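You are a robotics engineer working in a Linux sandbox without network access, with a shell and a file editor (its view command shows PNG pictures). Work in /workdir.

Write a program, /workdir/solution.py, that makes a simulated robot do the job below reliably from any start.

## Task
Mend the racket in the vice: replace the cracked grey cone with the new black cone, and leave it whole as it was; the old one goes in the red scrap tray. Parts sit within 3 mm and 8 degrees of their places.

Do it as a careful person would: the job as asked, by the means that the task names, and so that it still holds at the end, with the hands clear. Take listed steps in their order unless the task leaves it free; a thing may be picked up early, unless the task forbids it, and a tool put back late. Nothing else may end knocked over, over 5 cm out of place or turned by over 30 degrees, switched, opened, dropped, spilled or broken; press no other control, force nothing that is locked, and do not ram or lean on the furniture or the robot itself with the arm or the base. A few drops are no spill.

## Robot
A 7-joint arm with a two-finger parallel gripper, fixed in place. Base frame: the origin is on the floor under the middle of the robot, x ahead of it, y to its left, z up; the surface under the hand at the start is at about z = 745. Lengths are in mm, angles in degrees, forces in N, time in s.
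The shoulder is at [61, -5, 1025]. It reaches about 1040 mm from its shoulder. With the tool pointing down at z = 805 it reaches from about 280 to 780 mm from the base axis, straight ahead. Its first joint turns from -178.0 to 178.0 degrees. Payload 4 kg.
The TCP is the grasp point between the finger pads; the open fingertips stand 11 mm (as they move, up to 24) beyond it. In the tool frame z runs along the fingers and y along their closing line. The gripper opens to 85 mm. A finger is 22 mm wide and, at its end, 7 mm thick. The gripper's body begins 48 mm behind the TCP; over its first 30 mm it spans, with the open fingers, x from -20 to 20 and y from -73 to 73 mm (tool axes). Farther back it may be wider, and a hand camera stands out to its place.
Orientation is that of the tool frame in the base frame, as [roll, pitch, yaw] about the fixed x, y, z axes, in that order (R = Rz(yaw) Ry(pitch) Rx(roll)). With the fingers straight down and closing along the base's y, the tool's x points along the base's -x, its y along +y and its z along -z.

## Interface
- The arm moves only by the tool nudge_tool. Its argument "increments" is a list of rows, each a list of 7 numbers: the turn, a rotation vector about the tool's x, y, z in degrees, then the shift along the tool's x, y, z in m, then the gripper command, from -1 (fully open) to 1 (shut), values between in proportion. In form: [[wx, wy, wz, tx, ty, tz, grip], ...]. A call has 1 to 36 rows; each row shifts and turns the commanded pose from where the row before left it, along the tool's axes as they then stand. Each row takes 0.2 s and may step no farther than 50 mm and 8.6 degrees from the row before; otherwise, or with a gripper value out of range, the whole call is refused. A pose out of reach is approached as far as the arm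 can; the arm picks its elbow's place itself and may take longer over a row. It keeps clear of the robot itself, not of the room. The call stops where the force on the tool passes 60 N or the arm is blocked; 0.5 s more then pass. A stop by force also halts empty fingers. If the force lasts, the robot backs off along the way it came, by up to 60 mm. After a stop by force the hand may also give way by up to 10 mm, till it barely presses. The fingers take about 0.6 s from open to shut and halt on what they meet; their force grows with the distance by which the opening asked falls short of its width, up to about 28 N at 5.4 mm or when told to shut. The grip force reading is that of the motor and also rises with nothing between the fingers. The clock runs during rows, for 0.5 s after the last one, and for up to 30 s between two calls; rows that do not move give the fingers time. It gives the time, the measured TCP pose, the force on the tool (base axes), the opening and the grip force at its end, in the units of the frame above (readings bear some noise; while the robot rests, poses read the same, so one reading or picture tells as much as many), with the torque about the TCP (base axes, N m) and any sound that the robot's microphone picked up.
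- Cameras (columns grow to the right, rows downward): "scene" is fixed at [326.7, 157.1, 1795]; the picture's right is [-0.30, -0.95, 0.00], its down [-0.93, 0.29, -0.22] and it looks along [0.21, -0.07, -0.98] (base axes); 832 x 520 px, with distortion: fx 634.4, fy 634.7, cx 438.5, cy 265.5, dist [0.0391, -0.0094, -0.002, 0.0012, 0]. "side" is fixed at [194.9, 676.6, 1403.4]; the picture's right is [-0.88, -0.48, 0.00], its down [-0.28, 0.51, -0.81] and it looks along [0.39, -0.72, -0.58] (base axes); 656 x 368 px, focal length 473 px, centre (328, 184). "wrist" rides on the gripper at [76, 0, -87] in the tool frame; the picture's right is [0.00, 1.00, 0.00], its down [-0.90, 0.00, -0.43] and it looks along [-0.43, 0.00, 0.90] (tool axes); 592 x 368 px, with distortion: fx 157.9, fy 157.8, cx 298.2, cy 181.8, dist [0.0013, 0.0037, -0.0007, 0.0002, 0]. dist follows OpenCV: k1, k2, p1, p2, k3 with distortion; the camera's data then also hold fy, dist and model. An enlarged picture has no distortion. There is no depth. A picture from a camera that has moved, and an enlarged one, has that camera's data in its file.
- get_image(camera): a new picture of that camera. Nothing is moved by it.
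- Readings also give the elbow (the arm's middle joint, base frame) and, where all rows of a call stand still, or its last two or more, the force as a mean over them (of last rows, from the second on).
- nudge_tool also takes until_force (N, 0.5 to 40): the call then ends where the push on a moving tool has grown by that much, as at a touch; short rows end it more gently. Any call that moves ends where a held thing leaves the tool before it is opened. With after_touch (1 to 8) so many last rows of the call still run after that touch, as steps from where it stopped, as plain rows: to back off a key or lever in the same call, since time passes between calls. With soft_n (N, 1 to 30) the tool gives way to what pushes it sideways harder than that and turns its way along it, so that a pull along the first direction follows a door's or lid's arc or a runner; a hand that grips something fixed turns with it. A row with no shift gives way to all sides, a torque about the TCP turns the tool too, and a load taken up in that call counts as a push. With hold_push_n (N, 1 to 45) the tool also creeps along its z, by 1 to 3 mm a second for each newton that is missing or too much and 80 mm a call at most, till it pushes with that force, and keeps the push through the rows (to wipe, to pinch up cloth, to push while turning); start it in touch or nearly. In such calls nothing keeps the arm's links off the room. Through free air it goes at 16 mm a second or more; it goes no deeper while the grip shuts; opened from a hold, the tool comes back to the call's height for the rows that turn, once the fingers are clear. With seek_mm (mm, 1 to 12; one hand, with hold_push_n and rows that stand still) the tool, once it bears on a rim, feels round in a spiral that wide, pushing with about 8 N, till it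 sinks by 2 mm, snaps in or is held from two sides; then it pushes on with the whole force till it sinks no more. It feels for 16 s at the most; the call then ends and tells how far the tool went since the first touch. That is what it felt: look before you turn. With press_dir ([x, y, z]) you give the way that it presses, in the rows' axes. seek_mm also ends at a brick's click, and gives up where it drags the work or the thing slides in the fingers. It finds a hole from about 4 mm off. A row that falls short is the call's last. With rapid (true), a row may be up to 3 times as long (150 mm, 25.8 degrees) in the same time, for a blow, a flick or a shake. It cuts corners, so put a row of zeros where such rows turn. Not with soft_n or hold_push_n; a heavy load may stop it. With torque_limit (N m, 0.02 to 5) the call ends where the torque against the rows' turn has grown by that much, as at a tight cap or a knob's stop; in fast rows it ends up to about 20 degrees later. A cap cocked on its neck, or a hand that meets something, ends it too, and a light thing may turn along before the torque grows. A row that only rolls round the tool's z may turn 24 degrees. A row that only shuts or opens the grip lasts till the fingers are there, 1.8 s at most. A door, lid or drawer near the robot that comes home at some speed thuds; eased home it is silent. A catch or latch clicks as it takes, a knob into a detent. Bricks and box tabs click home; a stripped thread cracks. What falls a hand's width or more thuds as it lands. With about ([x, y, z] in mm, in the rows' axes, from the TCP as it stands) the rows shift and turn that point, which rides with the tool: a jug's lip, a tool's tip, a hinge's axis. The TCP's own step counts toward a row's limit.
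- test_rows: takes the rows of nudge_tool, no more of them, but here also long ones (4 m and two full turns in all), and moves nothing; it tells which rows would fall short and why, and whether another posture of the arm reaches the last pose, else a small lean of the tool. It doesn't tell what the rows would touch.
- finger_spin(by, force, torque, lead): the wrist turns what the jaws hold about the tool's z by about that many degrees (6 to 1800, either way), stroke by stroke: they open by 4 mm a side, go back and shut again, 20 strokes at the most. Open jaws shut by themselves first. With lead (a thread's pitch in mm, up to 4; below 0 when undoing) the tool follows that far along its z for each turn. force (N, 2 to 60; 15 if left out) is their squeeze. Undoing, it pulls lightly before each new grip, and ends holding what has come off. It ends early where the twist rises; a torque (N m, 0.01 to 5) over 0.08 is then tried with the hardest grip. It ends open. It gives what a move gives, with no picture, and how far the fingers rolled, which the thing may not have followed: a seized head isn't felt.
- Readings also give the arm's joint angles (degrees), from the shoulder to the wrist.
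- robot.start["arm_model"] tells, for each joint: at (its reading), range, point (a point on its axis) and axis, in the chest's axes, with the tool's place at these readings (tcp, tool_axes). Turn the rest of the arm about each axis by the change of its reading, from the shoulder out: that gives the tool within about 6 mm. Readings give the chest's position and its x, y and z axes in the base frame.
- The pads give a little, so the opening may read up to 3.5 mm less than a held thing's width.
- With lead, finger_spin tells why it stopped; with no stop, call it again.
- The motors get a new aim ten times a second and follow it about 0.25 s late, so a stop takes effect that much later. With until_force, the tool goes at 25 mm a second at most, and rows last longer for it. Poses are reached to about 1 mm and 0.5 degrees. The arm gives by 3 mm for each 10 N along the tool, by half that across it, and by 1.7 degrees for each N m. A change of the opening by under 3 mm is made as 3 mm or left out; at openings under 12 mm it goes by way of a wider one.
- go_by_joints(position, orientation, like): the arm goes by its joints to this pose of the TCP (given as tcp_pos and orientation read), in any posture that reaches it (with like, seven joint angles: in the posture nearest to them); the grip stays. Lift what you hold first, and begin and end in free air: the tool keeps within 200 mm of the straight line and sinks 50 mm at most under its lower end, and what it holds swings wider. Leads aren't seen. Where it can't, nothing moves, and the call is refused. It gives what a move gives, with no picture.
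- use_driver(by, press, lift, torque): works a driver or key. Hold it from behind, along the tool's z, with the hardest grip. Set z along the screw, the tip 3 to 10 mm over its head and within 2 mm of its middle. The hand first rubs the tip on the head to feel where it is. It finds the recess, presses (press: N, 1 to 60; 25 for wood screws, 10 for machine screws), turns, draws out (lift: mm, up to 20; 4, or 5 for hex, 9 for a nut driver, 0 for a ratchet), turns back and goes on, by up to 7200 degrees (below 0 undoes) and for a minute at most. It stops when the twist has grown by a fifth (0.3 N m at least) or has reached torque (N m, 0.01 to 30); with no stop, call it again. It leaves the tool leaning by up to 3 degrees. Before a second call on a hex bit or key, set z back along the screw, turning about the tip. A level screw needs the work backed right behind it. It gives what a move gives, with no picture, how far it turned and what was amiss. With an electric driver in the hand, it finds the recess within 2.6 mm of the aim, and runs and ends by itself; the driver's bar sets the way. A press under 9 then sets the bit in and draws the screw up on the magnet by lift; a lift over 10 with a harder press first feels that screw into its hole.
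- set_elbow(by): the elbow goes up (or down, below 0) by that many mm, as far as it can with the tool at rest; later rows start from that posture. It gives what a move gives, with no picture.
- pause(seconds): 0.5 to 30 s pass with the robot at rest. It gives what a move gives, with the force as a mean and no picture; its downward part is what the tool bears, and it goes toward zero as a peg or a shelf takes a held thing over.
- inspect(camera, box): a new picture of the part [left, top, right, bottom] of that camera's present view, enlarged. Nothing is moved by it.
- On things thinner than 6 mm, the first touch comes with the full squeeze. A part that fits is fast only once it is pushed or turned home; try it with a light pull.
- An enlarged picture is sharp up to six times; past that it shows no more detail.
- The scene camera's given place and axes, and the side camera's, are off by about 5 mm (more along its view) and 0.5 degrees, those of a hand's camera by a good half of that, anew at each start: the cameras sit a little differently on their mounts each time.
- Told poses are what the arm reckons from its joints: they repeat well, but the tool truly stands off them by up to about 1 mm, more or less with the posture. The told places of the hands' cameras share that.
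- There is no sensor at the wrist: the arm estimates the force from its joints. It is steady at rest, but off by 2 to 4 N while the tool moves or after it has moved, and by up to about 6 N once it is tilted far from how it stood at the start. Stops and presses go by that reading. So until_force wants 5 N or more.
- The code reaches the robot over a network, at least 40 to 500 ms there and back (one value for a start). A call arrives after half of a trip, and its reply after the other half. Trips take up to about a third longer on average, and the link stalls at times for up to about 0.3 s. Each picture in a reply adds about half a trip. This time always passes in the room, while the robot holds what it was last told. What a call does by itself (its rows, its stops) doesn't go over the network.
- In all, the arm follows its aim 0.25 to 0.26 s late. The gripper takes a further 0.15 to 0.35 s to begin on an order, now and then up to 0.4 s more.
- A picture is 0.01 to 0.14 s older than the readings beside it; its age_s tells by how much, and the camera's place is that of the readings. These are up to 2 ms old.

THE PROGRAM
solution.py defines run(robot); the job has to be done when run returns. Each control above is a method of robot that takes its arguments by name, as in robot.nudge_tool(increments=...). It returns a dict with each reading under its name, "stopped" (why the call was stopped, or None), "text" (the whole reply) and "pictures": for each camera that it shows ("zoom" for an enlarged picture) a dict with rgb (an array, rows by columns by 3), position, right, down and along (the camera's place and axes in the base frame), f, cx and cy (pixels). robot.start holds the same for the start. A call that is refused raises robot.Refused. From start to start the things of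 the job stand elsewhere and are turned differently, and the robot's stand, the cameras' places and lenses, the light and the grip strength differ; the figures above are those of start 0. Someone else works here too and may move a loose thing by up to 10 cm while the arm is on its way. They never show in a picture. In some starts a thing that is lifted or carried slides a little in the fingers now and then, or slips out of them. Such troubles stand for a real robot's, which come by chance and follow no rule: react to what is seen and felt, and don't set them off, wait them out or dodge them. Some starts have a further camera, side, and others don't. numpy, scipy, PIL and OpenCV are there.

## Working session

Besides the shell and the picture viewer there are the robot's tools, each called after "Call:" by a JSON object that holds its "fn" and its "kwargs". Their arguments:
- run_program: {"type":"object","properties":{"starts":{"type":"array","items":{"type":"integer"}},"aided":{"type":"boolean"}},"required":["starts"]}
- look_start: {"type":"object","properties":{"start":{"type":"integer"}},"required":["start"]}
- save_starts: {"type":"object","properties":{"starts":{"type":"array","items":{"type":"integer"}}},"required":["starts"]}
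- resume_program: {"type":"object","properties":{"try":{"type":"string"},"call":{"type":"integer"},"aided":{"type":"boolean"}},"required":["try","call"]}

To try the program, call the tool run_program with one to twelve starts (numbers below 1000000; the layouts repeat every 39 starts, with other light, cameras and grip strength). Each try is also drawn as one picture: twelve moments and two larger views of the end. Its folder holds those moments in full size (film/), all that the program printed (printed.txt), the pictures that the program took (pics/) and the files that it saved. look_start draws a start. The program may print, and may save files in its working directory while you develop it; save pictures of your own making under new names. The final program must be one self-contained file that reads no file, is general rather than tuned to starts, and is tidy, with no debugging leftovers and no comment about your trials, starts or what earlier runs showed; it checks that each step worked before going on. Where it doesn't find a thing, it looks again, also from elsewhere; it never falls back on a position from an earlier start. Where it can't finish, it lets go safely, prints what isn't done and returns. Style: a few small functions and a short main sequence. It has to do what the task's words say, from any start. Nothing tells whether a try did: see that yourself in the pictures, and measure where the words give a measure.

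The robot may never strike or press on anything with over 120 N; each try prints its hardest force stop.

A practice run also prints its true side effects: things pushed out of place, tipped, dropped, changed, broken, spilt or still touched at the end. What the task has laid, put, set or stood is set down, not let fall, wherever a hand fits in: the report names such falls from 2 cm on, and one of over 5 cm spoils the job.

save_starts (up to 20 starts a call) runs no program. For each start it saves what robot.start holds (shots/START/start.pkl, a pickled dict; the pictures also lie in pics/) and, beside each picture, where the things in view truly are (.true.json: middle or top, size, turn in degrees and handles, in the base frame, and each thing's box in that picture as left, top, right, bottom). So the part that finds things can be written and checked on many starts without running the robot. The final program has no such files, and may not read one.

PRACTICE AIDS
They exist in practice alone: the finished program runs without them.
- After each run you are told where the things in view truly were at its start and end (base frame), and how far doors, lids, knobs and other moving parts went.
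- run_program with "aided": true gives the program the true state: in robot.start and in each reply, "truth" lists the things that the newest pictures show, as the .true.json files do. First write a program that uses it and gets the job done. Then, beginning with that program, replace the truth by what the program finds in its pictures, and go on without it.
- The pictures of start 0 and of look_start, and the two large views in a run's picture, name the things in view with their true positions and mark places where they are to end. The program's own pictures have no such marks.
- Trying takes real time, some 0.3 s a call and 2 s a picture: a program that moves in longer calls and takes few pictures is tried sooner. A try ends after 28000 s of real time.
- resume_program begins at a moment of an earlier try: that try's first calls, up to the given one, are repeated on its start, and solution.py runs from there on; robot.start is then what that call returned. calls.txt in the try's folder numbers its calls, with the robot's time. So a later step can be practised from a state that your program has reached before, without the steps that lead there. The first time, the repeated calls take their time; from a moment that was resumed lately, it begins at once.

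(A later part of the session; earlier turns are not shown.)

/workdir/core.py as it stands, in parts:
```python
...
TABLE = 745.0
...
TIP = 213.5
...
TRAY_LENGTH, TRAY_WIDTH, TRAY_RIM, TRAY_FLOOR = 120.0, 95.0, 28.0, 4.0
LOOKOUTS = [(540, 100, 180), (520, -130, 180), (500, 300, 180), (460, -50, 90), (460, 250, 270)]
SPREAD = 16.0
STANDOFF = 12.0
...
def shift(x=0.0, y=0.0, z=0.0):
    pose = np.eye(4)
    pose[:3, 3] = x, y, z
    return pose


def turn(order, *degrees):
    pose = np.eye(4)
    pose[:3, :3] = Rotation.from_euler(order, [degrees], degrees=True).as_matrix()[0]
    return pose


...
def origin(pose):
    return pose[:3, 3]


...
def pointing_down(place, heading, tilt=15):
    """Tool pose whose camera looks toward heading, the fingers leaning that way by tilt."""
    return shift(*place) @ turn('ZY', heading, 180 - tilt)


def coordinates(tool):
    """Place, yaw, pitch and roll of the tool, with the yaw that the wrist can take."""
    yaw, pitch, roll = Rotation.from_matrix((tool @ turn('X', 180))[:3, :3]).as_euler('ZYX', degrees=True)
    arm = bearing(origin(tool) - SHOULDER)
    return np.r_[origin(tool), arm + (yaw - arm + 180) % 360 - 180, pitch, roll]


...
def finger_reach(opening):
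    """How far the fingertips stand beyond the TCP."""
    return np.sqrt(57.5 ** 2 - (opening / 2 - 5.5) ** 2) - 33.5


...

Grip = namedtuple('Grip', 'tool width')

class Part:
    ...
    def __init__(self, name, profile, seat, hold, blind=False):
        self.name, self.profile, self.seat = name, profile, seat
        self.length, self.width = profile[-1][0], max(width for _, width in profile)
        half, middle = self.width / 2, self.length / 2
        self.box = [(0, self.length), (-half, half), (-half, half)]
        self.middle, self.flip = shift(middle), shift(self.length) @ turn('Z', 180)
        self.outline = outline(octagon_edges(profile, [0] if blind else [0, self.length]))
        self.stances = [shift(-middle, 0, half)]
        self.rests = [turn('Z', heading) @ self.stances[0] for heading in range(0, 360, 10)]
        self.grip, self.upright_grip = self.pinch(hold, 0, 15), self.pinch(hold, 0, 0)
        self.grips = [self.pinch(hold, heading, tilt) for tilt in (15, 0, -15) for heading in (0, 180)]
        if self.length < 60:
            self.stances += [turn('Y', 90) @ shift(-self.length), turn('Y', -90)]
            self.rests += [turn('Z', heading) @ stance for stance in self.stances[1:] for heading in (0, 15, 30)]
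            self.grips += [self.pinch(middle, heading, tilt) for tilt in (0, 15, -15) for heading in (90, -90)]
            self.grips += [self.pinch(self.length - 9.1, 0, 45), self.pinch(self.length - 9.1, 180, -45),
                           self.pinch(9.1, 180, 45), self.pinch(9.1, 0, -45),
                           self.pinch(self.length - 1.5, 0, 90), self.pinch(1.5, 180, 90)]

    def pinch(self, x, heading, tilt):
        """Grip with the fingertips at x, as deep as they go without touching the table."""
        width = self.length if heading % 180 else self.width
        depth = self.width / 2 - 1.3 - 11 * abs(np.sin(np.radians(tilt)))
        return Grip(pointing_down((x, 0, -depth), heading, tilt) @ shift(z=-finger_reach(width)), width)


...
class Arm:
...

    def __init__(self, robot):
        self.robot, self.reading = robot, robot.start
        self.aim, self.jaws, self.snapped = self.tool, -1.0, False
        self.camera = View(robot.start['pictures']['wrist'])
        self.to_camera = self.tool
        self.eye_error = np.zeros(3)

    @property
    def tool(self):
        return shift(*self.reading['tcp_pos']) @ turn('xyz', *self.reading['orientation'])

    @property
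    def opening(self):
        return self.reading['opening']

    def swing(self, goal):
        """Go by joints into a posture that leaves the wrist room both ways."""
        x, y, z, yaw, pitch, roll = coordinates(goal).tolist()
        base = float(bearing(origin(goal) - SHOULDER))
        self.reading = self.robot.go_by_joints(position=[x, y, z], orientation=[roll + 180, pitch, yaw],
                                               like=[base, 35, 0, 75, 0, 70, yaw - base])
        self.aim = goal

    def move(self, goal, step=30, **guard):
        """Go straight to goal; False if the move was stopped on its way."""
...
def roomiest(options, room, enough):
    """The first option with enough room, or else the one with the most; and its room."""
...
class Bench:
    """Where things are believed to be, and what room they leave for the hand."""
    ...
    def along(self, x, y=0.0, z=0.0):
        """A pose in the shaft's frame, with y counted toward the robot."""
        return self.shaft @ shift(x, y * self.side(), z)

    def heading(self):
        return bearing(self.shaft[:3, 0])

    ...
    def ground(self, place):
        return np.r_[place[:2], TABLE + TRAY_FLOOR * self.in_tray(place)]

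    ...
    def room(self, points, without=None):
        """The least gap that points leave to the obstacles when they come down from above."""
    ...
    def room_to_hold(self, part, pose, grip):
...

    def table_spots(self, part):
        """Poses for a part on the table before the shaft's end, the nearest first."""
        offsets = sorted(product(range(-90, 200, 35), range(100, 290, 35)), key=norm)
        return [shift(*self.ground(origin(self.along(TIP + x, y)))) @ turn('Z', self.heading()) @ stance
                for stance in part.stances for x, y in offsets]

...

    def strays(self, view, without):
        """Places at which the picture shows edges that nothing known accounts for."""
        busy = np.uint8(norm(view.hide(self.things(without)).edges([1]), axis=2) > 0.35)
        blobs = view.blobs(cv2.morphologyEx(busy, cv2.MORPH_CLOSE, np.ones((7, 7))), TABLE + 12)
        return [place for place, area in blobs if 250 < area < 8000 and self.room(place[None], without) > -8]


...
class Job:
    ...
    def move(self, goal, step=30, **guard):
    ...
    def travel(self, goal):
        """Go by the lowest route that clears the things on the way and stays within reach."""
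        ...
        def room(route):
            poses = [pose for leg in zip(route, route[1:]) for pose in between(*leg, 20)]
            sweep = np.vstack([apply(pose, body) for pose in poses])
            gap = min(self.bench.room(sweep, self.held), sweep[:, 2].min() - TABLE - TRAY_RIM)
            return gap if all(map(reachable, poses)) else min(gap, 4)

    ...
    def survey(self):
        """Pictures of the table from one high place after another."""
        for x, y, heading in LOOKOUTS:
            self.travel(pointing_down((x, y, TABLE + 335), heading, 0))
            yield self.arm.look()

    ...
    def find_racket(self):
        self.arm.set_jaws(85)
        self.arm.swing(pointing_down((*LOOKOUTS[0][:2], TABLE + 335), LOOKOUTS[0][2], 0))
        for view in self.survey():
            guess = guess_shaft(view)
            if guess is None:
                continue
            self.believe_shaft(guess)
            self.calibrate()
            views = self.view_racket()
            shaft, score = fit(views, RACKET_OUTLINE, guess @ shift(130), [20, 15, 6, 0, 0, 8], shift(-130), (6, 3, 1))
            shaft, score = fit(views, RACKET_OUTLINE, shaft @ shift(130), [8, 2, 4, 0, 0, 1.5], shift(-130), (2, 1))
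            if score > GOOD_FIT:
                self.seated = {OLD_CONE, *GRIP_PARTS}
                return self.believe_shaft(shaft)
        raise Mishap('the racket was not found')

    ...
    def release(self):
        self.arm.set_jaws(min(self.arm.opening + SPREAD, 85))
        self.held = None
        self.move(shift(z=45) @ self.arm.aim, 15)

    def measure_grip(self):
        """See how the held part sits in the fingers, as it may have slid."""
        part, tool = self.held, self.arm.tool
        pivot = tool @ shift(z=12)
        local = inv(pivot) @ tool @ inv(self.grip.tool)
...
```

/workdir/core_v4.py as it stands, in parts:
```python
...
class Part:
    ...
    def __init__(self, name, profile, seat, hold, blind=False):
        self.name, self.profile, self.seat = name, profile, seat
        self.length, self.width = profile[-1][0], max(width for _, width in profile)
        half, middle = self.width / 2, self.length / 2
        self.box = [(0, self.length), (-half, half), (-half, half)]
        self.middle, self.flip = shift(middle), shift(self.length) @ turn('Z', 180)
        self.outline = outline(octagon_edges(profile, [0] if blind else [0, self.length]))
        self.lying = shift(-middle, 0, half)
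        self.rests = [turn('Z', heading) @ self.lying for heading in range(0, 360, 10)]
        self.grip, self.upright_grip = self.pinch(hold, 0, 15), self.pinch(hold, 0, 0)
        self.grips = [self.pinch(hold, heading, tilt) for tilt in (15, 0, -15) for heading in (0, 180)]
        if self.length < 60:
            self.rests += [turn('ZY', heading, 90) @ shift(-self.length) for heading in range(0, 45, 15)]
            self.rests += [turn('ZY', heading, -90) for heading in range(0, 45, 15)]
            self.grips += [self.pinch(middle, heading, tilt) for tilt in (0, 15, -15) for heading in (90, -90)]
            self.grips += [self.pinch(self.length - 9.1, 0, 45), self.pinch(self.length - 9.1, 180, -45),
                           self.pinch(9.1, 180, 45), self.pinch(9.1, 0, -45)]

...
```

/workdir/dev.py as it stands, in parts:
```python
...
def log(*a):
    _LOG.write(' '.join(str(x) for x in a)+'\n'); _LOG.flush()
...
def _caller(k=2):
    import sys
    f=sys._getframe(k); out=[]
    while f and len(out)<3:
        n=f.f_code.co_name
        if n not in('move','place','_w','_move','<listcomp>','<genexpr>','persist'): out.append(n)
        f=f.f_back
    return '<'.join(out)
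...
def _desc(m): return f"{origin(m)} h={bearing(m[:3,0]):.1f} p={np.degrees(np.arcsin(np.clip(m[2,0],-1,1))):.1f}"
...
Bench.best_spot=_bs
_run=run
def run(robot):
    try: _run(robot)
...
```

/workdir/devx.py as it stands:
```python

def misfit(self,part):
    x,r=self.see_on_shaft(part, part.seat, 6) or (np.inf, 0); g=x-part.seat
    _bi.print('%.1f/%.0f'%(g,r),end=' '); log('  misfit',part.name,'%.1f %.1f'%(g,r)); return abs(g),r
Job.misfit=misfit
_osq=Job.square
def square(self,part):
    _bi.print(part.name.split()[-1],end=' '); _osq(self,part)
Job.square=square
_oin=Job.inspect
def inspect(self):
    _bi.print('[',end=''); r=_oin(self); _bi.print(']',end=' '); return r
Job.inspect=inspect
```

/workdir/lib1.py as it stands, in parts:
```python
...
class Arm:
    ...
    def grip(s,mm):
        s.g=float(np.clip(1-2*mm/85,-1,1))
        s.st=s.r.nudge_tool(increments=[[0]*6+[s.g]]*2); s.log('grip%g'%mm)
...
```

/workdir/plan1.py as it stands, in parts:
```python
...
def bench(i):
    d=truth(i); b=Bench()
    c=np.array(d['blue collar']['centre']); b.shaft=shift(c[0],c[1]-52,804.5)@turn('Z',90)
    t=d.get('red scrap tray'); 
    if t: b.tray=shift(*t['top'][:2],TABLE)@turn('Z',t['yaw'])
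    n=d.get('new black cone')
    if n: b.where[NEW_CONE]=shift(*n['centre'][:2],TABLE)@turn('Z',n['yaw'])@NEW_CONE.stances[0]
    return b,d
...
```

View /workdir/runs/039_start2/film.png

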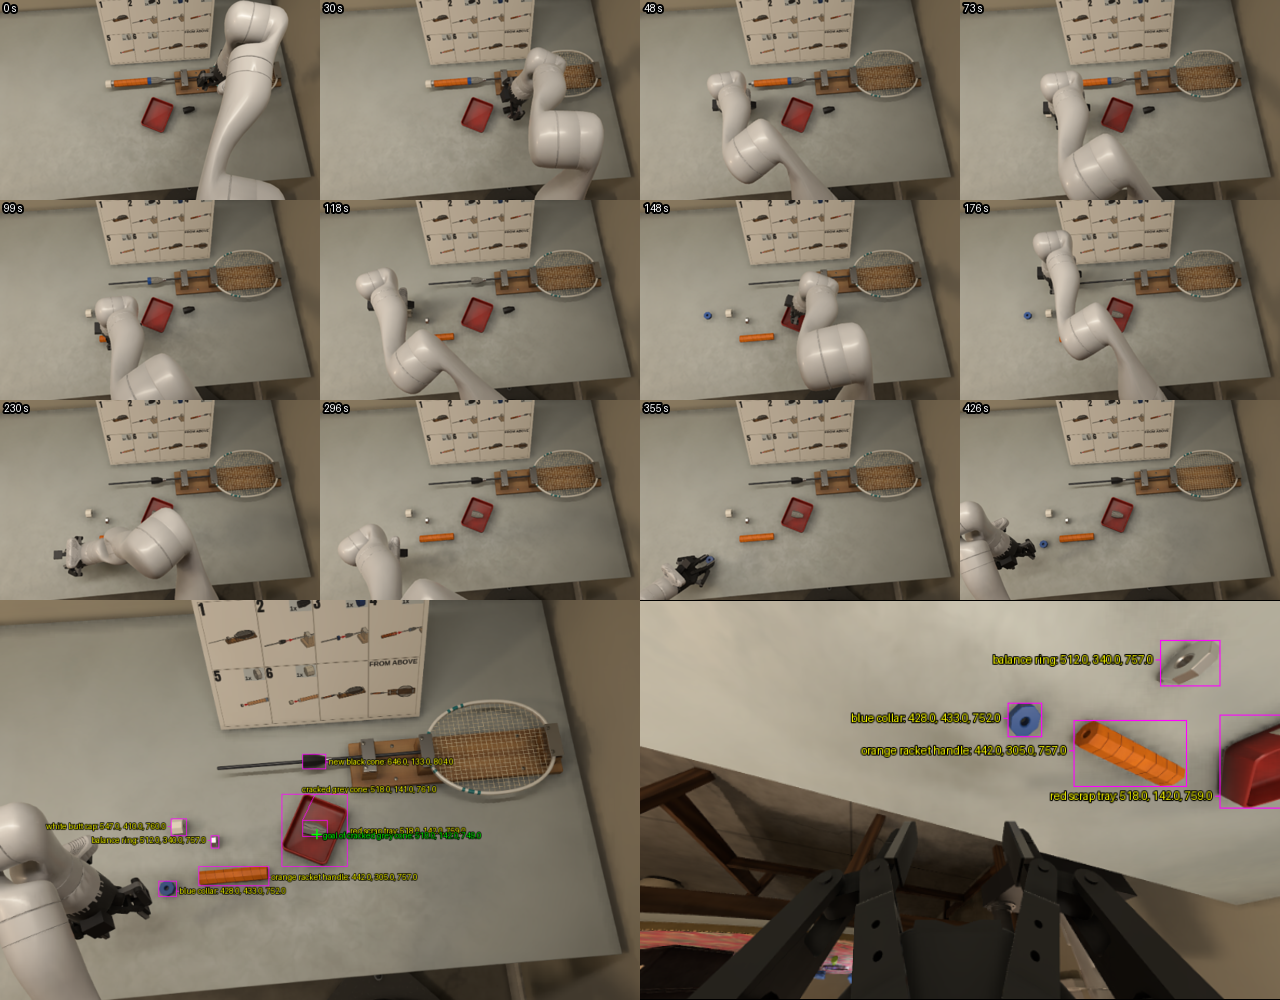

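```bash
cd /workdir; awk '/== mount collar/,/== <lambda> collar/' runs/039_start5/log.txt | grep -v "travel<\|  look\|jaws" | cut -c1-220 | head -70; echo; awk '/INJECT drop handle/,0' runs/039_start6/log.txt | grep -v "travel<\|jaws" | cut -c1-200 | head -40
```

```text
== mount collar cpu 23
  rest see_part<confirm<locate      [586.3 245.9 762.5] h=77.8 p=0.0 score=0.38
  spot best_roll<make_handy<mount   [586.3 245.9 762.5] h=77.8 p=0.0 room=-3.0
  rest see_tray<check_tray<take     [593.2 261.4 745. ] h=24.2 p=0.0 score=0.40
  spot best_roll<room<roomiest      [586.3 245.9 762.5] h=77.8 p=0.0 room=-3.0
  spot room_there<room<roomiest     [496.1 161.5 758.5] h=90.0 p=0.0 room=5.3
  spot best_roll<room<roomiest      [586.3 245.9 762.5] h=77.8 p=0.0 room=-3.5
  spot room_there<room<roomiest     [496.  301.5 758.5] h=90.0 p=0.0 room=8.8
  spot best_roll<room<roomiest      [586.3 245.9 762.5] h=77.8 p=0.0 room=-3.1
  spot room_there<room<roomiest     [496.  301.5 758.5] h=90.0 p=0.0 room=10.7
  spot best_roll<room<roomiest      [586.3 245.9 762.5] h=77.8 p=0.0 room=-3.1
  spot room_there<room<roomiest     [496.  301.5 758.5] h=90.0 p=0.0 room=10.7
  spot best_roll<room<roomiest      [586.3 245.9 762.5] h=77.8 p=0.0 room=-3.5
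  spot room_there<room<roomiest     [496.  301.5 758.5] h=90.0 p=0.0 room=8.8
  spot best_roll<room<roomiest      [586.3 245.9 762.5] h=77.8 p=0.0 room=-3.0
  spot room_there<room<roomiest     [496.1 161.5 758.5] h=90.0 p=0.0 room=5.3
  spot best_roll<room<roomiest      [586.3 245.9 762.5] h=77.8 p=0.0 room=-8.9
  spot room_there<room<roomiest     [496.1 231.5 758.5] h=90.0 p=0.0 room=8.4
  spot best_roll<room<roomiest      [586.3 245.9 762.5] h=77.8 p=0.0 room=-8.9
  spot room_there<room<roomiest     [496.1 231.5 758.5] h=90.0 p=0.0 room=8.4
  spot best_roll<room<roomiest      [586.3 245.9 762.5] h=77.8 p=0.0 room=-9.2
  spot room_there<room<roomiest     [496.1 231.5 758.5] h=90.0 p=0.0 room=9.0
  spot best_roll<room<roomiest      [586.3 245.9 762.5] h=77.8 p=0.0 room=-8.8
  spot room_there<room<roomiest     [496.1 266.5 758.5] h=90.0 p=0.0 room=8.7
  spot best_roll<room<roomiest      [586.3 245.9 762.5] h=77.8 p=0.0 room=-8.8
  spot room_there<room<roomiest     [496.1 266.5 758.5] h=90.0 p=0.0 room=8.7
  spot best_roll<room<roomiest      [586.3 245.9 762.5] h=77.8 p=0.0 room=-9.2
  spot room_there<room<roomiest     [496.1 231.5 758.5] h=90.0 p=0.0 room=9.0
  spot best_roll<room<roomiest      [586.3 245.9 762.5] h=77.8 p=0.0 room=-4.0
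  spot room_there<room<roomiest     [496.1 161.5 758.5] h=90.0 p=0.0 room=17.1
  spot best_roll<room<roomiest      [586.3 245.9 762.5] h=77.8 p=0.0 room=-4.0
  spot room_there<room<roomiest     [496.1 161.5 758.5] h=90.0 p=0.0 room=17.1
  spot best_roll<take<make_handy    [586.3 245.9 762.5] h=77.8 p=0.0 room=-3.0
  mv _mv_inj<descend<pick         t=257 c=[ 593.8  252.4  781.5 -102.6   15.2    1. ] e=[ 5.5 -2.7  5.7] F=[4.9, -0.7, 8.4] op=44.0 j6,7=[39.8, -100.0]  
  mv _mv_inj<descend<pick         t=258 c=[ 593.6  252.5  781.2 -102.6   15.2    0.9] e=[ 5.3 -2.6  5.4] F=[5.0, -0.7, 8.0] op=43.7 j6,7=[39.9, -100.1]  
PRINT mount: the hand met something on its way down
  mv _mv_inj<release<let_go       t=261 c=[ 587.6  254.7  821.8 -102.4   14.9    0. ] e=[-0.7 -0.4  1. ] F=[0.6, 0.7, 1.5] op=59.1 j6,7=[45.7, -102.4]  
  rest see_part<confirm<locate      [589.  260.2 762.5] h=-103.1 p=0.0 score=0.39
  rest see_tray<check_tray<take     [592.1 264.1 745. ] h=23.7 p=0.0 score=0.40
  spot best_roll<room<roomiest      [585.8 246.5 762.5] h=76.9 p=0.0 room=-3.7
  spot room_there<room<roomiest     [496.  301.5 758.5] h=90.0 p=0.0 room=8.8
  spot best_roll<room<roomiest      [585.8 246.5 762.5] h=76.9 p=0.0 room=-3.3
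  spot room_there<room<roomiest     [496.  301.5 758.5] h=90.0 p=0.0 room=10.7
  spot best_roll<room<roomiest      [585.8 246.5 762.5] h=76.9 p=0.0 room=-3.3
  spot room_there<room<roomiest     [496.  301.5 758.5] h=90.0 p=0.0 room=10.7
  spot best_roll<room<roomiest      [585.8 246.5 762.5] h=76.9 p=0.0 room=-3.7
  spot room_there<room<roomiest     [496.  301.5 758.5] h=90.0 p=0.0 room=8.8
  spot best_roll<room<roomiest      [585.8 246.5 762.5] h=76.9 p=0.0 room=-3.3
  spot room_there<room<roomiest     [496.1 161.5 758.5] h=90.0 p=0.0 room=5.3
  spot best_roll<room<roomiest      [585.8 246.5 762.5] h=76.9 p=0.0 room=-9.2
  spot room_there<room<roomiest     [496.1 231.5 758.5] h=90.0 p=0.0 room=8.4
  spot best_roll<room<roomiest      [585.8 246.5 762.5] h=76.9 p=0.0 room=-9.2
  spot room_there<room<roomiest     [496.1 231.5 758.5] h=90.0 p=0.0 room=8.4
  spot best_roll<room<roomiest      [585.8 246.5 762.5] h=76.9 p=0.0 room=-9.4
  spot room_there<room<roomiest     [496.1 231.5 758.5] h=90.0 p=0.0 room=9.0
  spot best_roll<room<roomiest      [585.8 246.5 762.5] h=76.9 p=0.0 room=-9.2
  spot room_there<room<roomiest     [496.1 266.5 758.5] h=90.0 p=0.0 room=9.2
  spot best_roll<room<roomiest      [585.8 246.5 762.5] h=76.9 p=0.0 room=-9.2
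  spot room_there<room<roomiest     [496.1 266.5 758.5] h=90.0 p=0.0 room=9.2
  spot best_roll<room<roomiest      [585.8 246.5 762.5] h=76.9 p=0.0 room=-9.4
  spot room_there<room<roomiest     [496.1 231.5 758.5] h=90.0 p=0.0 room=9.0
  spot best_roll<room<roomiest      [585.8 246.5 762.5] h=76.9 p=0.0 room=-3.6
  spot room_there<room<roomiest     [496.1 161.5 758.5] h=90.0 p=0.0 room=17.1
  spot best_roll<room<roomiest      [585.8 246.5 762.5] h=76.9 p=0.0 room=-3.6
  spot room_there<room<roomiest     [496.1 161.5 758.5] h=90.0 p=0.0 room=17.1
  spot best_roll<take<make_handy    [585.8 246.5 762.5] h=76.9 p=0.0 room=-3.3
  mv _mv_inj<descend<pick         t=274 c=[590.7 254.5 793.4  76.9 -15.4  -0.8] e=[ 2.7 -1.2 17.6] F=[1.1, 0.5, 3.3] op=43.7 j6,7=[38.8, 42.6] stopped in row 9: the force on the tool changed by as much as was asked; the 
  mv _mv_inj<descend<pick         t=276 c=[601.  252.2 789.   76.7 -16.1  -2.7] e=[13.  -3.5 13.2] F=[2.3, 0.1, 3.7] op=44.0 j6,7=[35.9, 42.1] stopped in row 4: the force on the tool changed by as much as was asked; the 
PRINT mount: the hand met something on its way down
  mv _mv_inj<release<let_go       t=279 c=[599.7 252.3 833.1  76.7 -16.1  -2.8] e=[-1.3  0.1 -0.9] F=[1.1, 1.1, 0.1] op=59.9 j6,7=[41.1, 42.6]  

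PRINT INJECT drop handle [597. 290. 804.]
  mv _mv_inj<enter<mount          t=374 c=[597.  255.  824.2 -89.7  16.3   0.6] e=[0.9 9.5 5.8] F=[-1.4, 1.0, -0.9] op=0.0 j6,7=[76.5, -65.4] stopped in row 7: the held thing left the tool; the comman
PRINT mount: the handle slipped out of the fingers
  mv _mv_inj<release<let_go       t=377 c=[597.2 255.2 869.1 -89.8  16.3   0.6] e=[ 0.2  0.2 -0.1] F=[-2.3, 0.1, -0.7] op=15.9 j6,7=[79.8, -68.9]  
  look 045_see_on_shaft
  fit see_on_shaft<confirm<locate  [594.8 205.6 805.4] h=89.9 p=0.0 score=0.14 d=[-11.4   1.2   1.4]
  mv _mv_inj<descend<pick         t=386 c=[594.1 245.  818.3 -87.5  14.8   9.8] e=[0.4 0.5 0.1] F=[-1.5, 0.1, 1.5] op=40.8 j6,7=[65.3, -56.0]  
PRINT mount: the fingers missed the handle
  mv _mv_inj<release<let_go       t=392 c=[594.1 244.8 863.7 -87.5  14.6   9.9] e=[0.3 0.2 0.5] F=[-2.3, 1.0, -0.4] op=15.9 j6,7=[68.0, -60.3]  
  look 046_see_on_shaft
  fit see_on_shaft<confirm<locate  [594.1 203.3 805.5] h=89.9 p=0.0 score=0.11 d=[-2.3  1.9  1.5]
  look 047_see_part
  rest see_part<confirm<locate      [603.3 370.4 761.5] h=-90.0 p=0.0 score=0.19
  look 048_see_part
  rest see_part<confirm<locate      [592.9 358.  761.5] h=-88.1 p=0.0 score=0.20
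  spot best_roll<make_handy<mount   [597.3 228.  761.5] h=91.9 p=0.0 room=-11.7
  look 049_see_tray
  rest see_tray<check_tray<take     [627.9 266.5 745. ] h=172.7 p=0.0 score=0.35
  spot best_roll<room<roomiest      [597.3 228.  761.5] h=91.9 p=0.0 room=-11.7
  spot best_roll<room<roomiest      [597.3 228.  761.5] h=91.9 p=0.0 room=-11.5
  spot best_roll<room<roomiest      [597.3 228.  761.5] h=91.9 p=0.0 room=-11.0
  spot best_roll<room<roomiest      [597.3 228.  761.5] h=91.9 p=0.0 room=-11.0
  spot best_roll<room<roomiest      [597.3 228.  761.5] h=91.9 p=0.0 room=-11.5
  spot best_roll<room<roomiest      [597.3 228.  761.5] h=91.9 p=0.0 room=-11.7
PRINT mount: the handle lies where the hand cannot take it
  mv _mv_inj<release<let_go       t=410 c=[628.  277.  918.  -89.9  14.9  -0.1] e=[0.  0.2 0.5] F=[-1.6, 1.6, 0.1] op=32.1 j6,7=[87.4, -79.7]  
  look 050_see_part
  rest see_part<confirm<locate      [603.5 216.9 761.5] h=91.0 p=0.0 score=0.18
  look 051_see_part
  rest see_part<confirm<locate      [587.8 227.  761.5] h=90.9 p=0.0 score=0.21
  spot best_roll<make_handy<mount   [587.8 227.  761.5] h=90.9 p=0.0 room=-11.9
  look 052_see_tray
  rest see_tray<check_tray<take     [628.  266.6 745. ] h=173.0 p=0.0 score=0.35
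  spot best_roll<room<roomiest      [587.8 227.  761.5] h=90.9 p=0.0 room=-11.9
  spot best_roll<room<roomiest      [587.8 227.  761.5] h=90.9 p=0.0 room=-10.5
  spot best_roll<room<roomiest      [587.8 227.  761.5] h=90.9 p=0.0 room=-11.0
  spot best_roll<room<roomiest      [587.8 227.  761.5] h=90.9 p=0.0 room=-11.0
  spot best_roll<room<roomiest      [587.8 227.  761.5] h=90.9 p=0.0 room=-10.5
  spot best_roll<room<roomiest      [587.8 227.  761.5] h=90.9 p=0.0 room=-11.9
PRINT mount: the handle lies where the hand cannot take it
```

View /workdir/runs/039_start6/film.png

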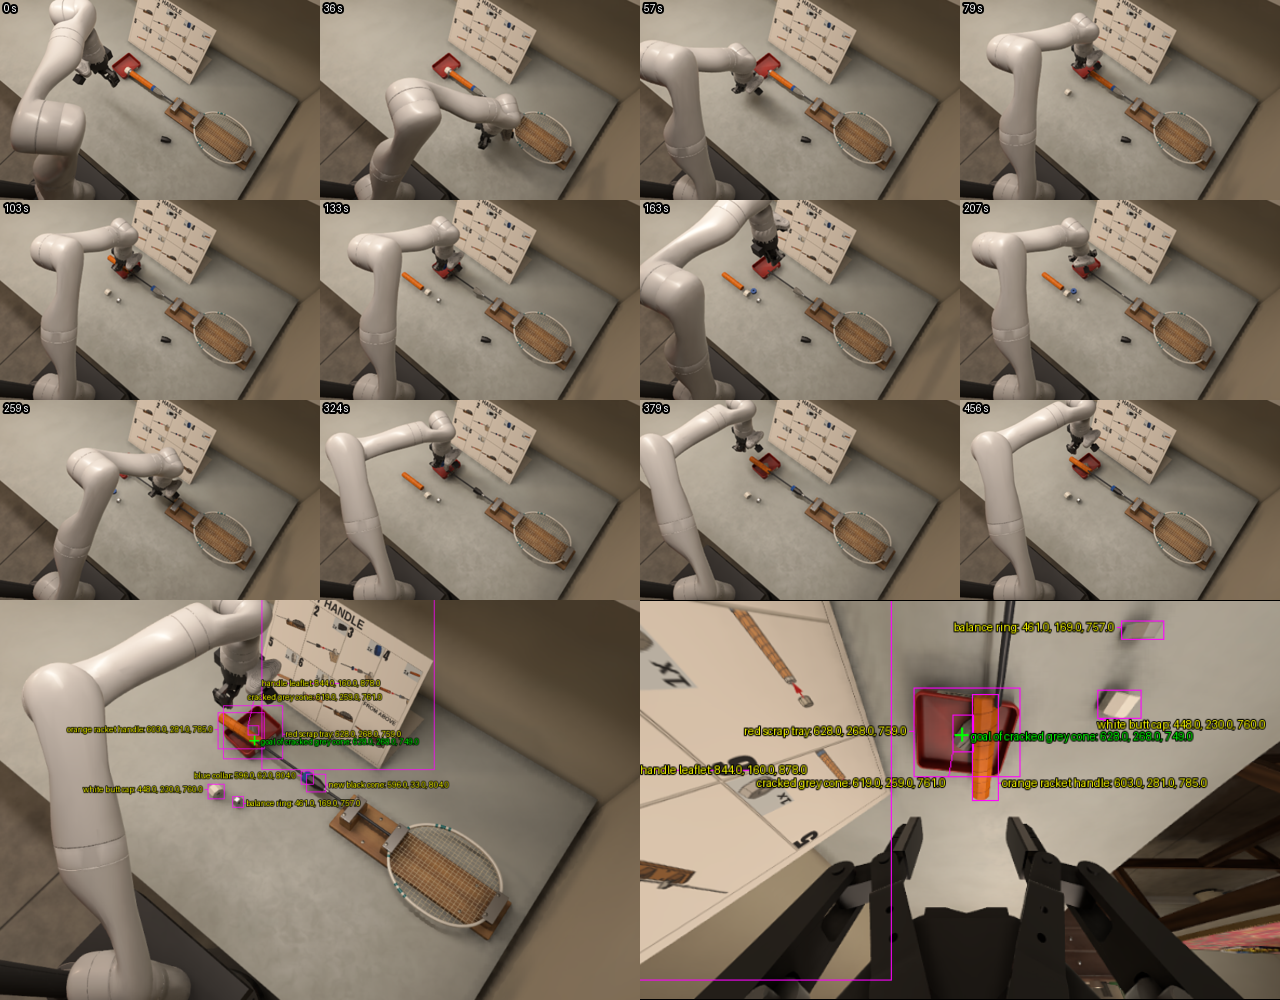

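```bash
cd /workdir; python3 - <<'EOF'
s=open('core.py').read()
def rep(a,b,n=1):
    global s
    assert s.count(a)==n,(s.count(a),a)
    s=s.replace(a,b)
rep("Grip = namedtuple('Grip', 'tool width')","Grip = namedtuple('Grip', 'tool width stance')")
rep('''        self.stances = [shift(-middle, 0, half)]
        self.rests = [turn('Z', heading) @ self.stances[0] for heading in range(0, 360, 10)]
''','''        self.lying = shift(-middle, 0, half)
        self.rests = [turn('Z', heading) @ self.lying for heading in range(0, 360, 10)]
''')
rep('''            self.stances += [turn('Y', 90) @ shift(-self.length), turn('Y', -90)]
            self.rests += [turn('Z', heading) @ stance for stance in self.stances[1:] for heading in (0, 15, 30)]
''','''            on_rear, on_front = turn('Y', 90) @ shift(-self.length), turn('Y', -90)
            self.rests += [turn('Z', heading) @ end for end in (on_rear, on_front) for heading in (0, 15, 30)]
''')
rep('''                           self.pinch(self.length - 1.5, 0, 90), self.pinch(1.5, 180, 90)]
''','''                           self.pinch(self.length - 1.5, 0, 90)._replace(stance=on_rear),
                           self.pinch(1.5, 180, 90)._replace(stance=on_front)]
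''')
rep("@ shift(z=-finger_reach(width)), width)","@ shift(z=-finger_reach(width)), width, self.lying)")
a=s.index("    def table_spots(self, part):"); b=s.index("    def strays(")
s=s[:a]+'''    def table_spots(self):
        """Spots on the table before the shaft's end, the nearest first."""
        offsets = sorted(product(range(-90, 200, 35), range(100, 290, 35)), key=norm)
        return [shift(*self.ground(origin(self.along(TIP + x, y)))) @ turn('Z', self.heading()) for x, y in offsets]

    def tray_spots(self):
        """Spots in the tray, the most central first."""
        offsets = sorted(product(range(-32, 33, 8), range(-24, 25, 8)), key=norm)
        return [shift(*origin(self.tray @ shift(x, y, TRAY_FLOOR))) @ turn('Z', self.heading() + swing)
                for x, y in offsets for swing in sorted(range(-180, 180, 18), key=abs)]

    def best_spot(self, part, grip, spots, enough):
        """The pose in which to set a part down with this grip, and the room there."""
        poses = [spot @ grip.stance for spot in spots]
        return roomiest(poses, lambda pose: self.room_to_hold(part, pose, grip), enough)

    def best_roll(self, part, grip):
        """Of the eight poses that are alike for the part, the one that suits this grip; and its room."""
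        poses = [self.where[part] @ turn('X', 45 * k) for k in range(8)]
        return roomiest(poses, lambda pose: self.room_to_hold(part, pose, grip), np.inf)

'''+s[b:]
import re
s=re.sub(r"(table|tray)_spots\((part|self\.held)\)",r"\1_spots()",s)
rep('''LOOKOUTS = [(540, 100, 180), (520, -130, 180), (500, 300, 180), (460, -50, 90), (460, 250, 270)]
''','')
rep('''def coordinates(tool):''','''LOOKOUTS = [pointing_down((x, y, TABLE + 335), heading, 0) for x, y, heading in
            [(540, 100, 180), (520, -130, 180), (500, 300, 180), (460, -50, 90), (460, 250, 270)]]


def coordinates(tool):''')
rep('''        for x, y, heading in LOOKOUTS:
            self.travel(pointing_down((x, y, TABLE + 335), heading, 0))
''','''        for lookout in LOOKOUTS:
            self.travel(lookout)
''')
rep("self.arm.swing(pointing_down((*LOOKOUTS[0][:2], TABLE + 335), LOOKOUTS[0][2], 0))","self.arm.swing(LOOKOUTS[0])")
rep('''        self.move(shift(z=45) @ self.arm.aim, 15)
''','''        self.move(shift(z=45) @ self.arm.aim, 15)
        if self.arm.wrist_flipped:
            with suppress(Mishap):
                self.travel(LOOKOUTS[0])
            self.arm.swing(LOOKOUTS[0])
''')
rep('''    def swing(self, goal):''','''    @property
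    def wrist_flipped(self):
        return self.reading['joint angles'][5] < 0

    def swing(self, goal):''')
open('core.py','w').write(s)
EOF
sed -i 's/NEW_CONE.stances\[0\]/NEW_CONE.lying/' plan1.py
python3 - <<'EOF'
s=open('/workdir/dev.py').read()
s=s.replace("_run=run\n","""_obr=Bench.best_roll
def _br(self,part,grip):
    m,r=_obr(self,part,grip)
    if m is not None: log(f'  roll {_caller():28s} {_desc(m)} room={r:.1f}')
    return m,r
Bench.best_roll=_br
_run=run
""")
open('/workdir/dev.py','w').write(s)
EOF
cat core.py dev.py devx.py > solution.py; python3 -c "import solution"; grep -n "_spots" core.py
```

```text
555:    def table_spots(self):
560:    def tray_spots(self):
848:            self.take(part, self.bench.table_spots())
849:            self.lay(self.bench.table_spots(), 25)
900:                    return self.lay(self.bench.table_spots(), 25)
911:            self.lay(self.bench.table_spots(), 25)
917:            self.take(part, self.bench.tray_spots())
919:            self.lay(self.bench.tray_spots(), 12)
```

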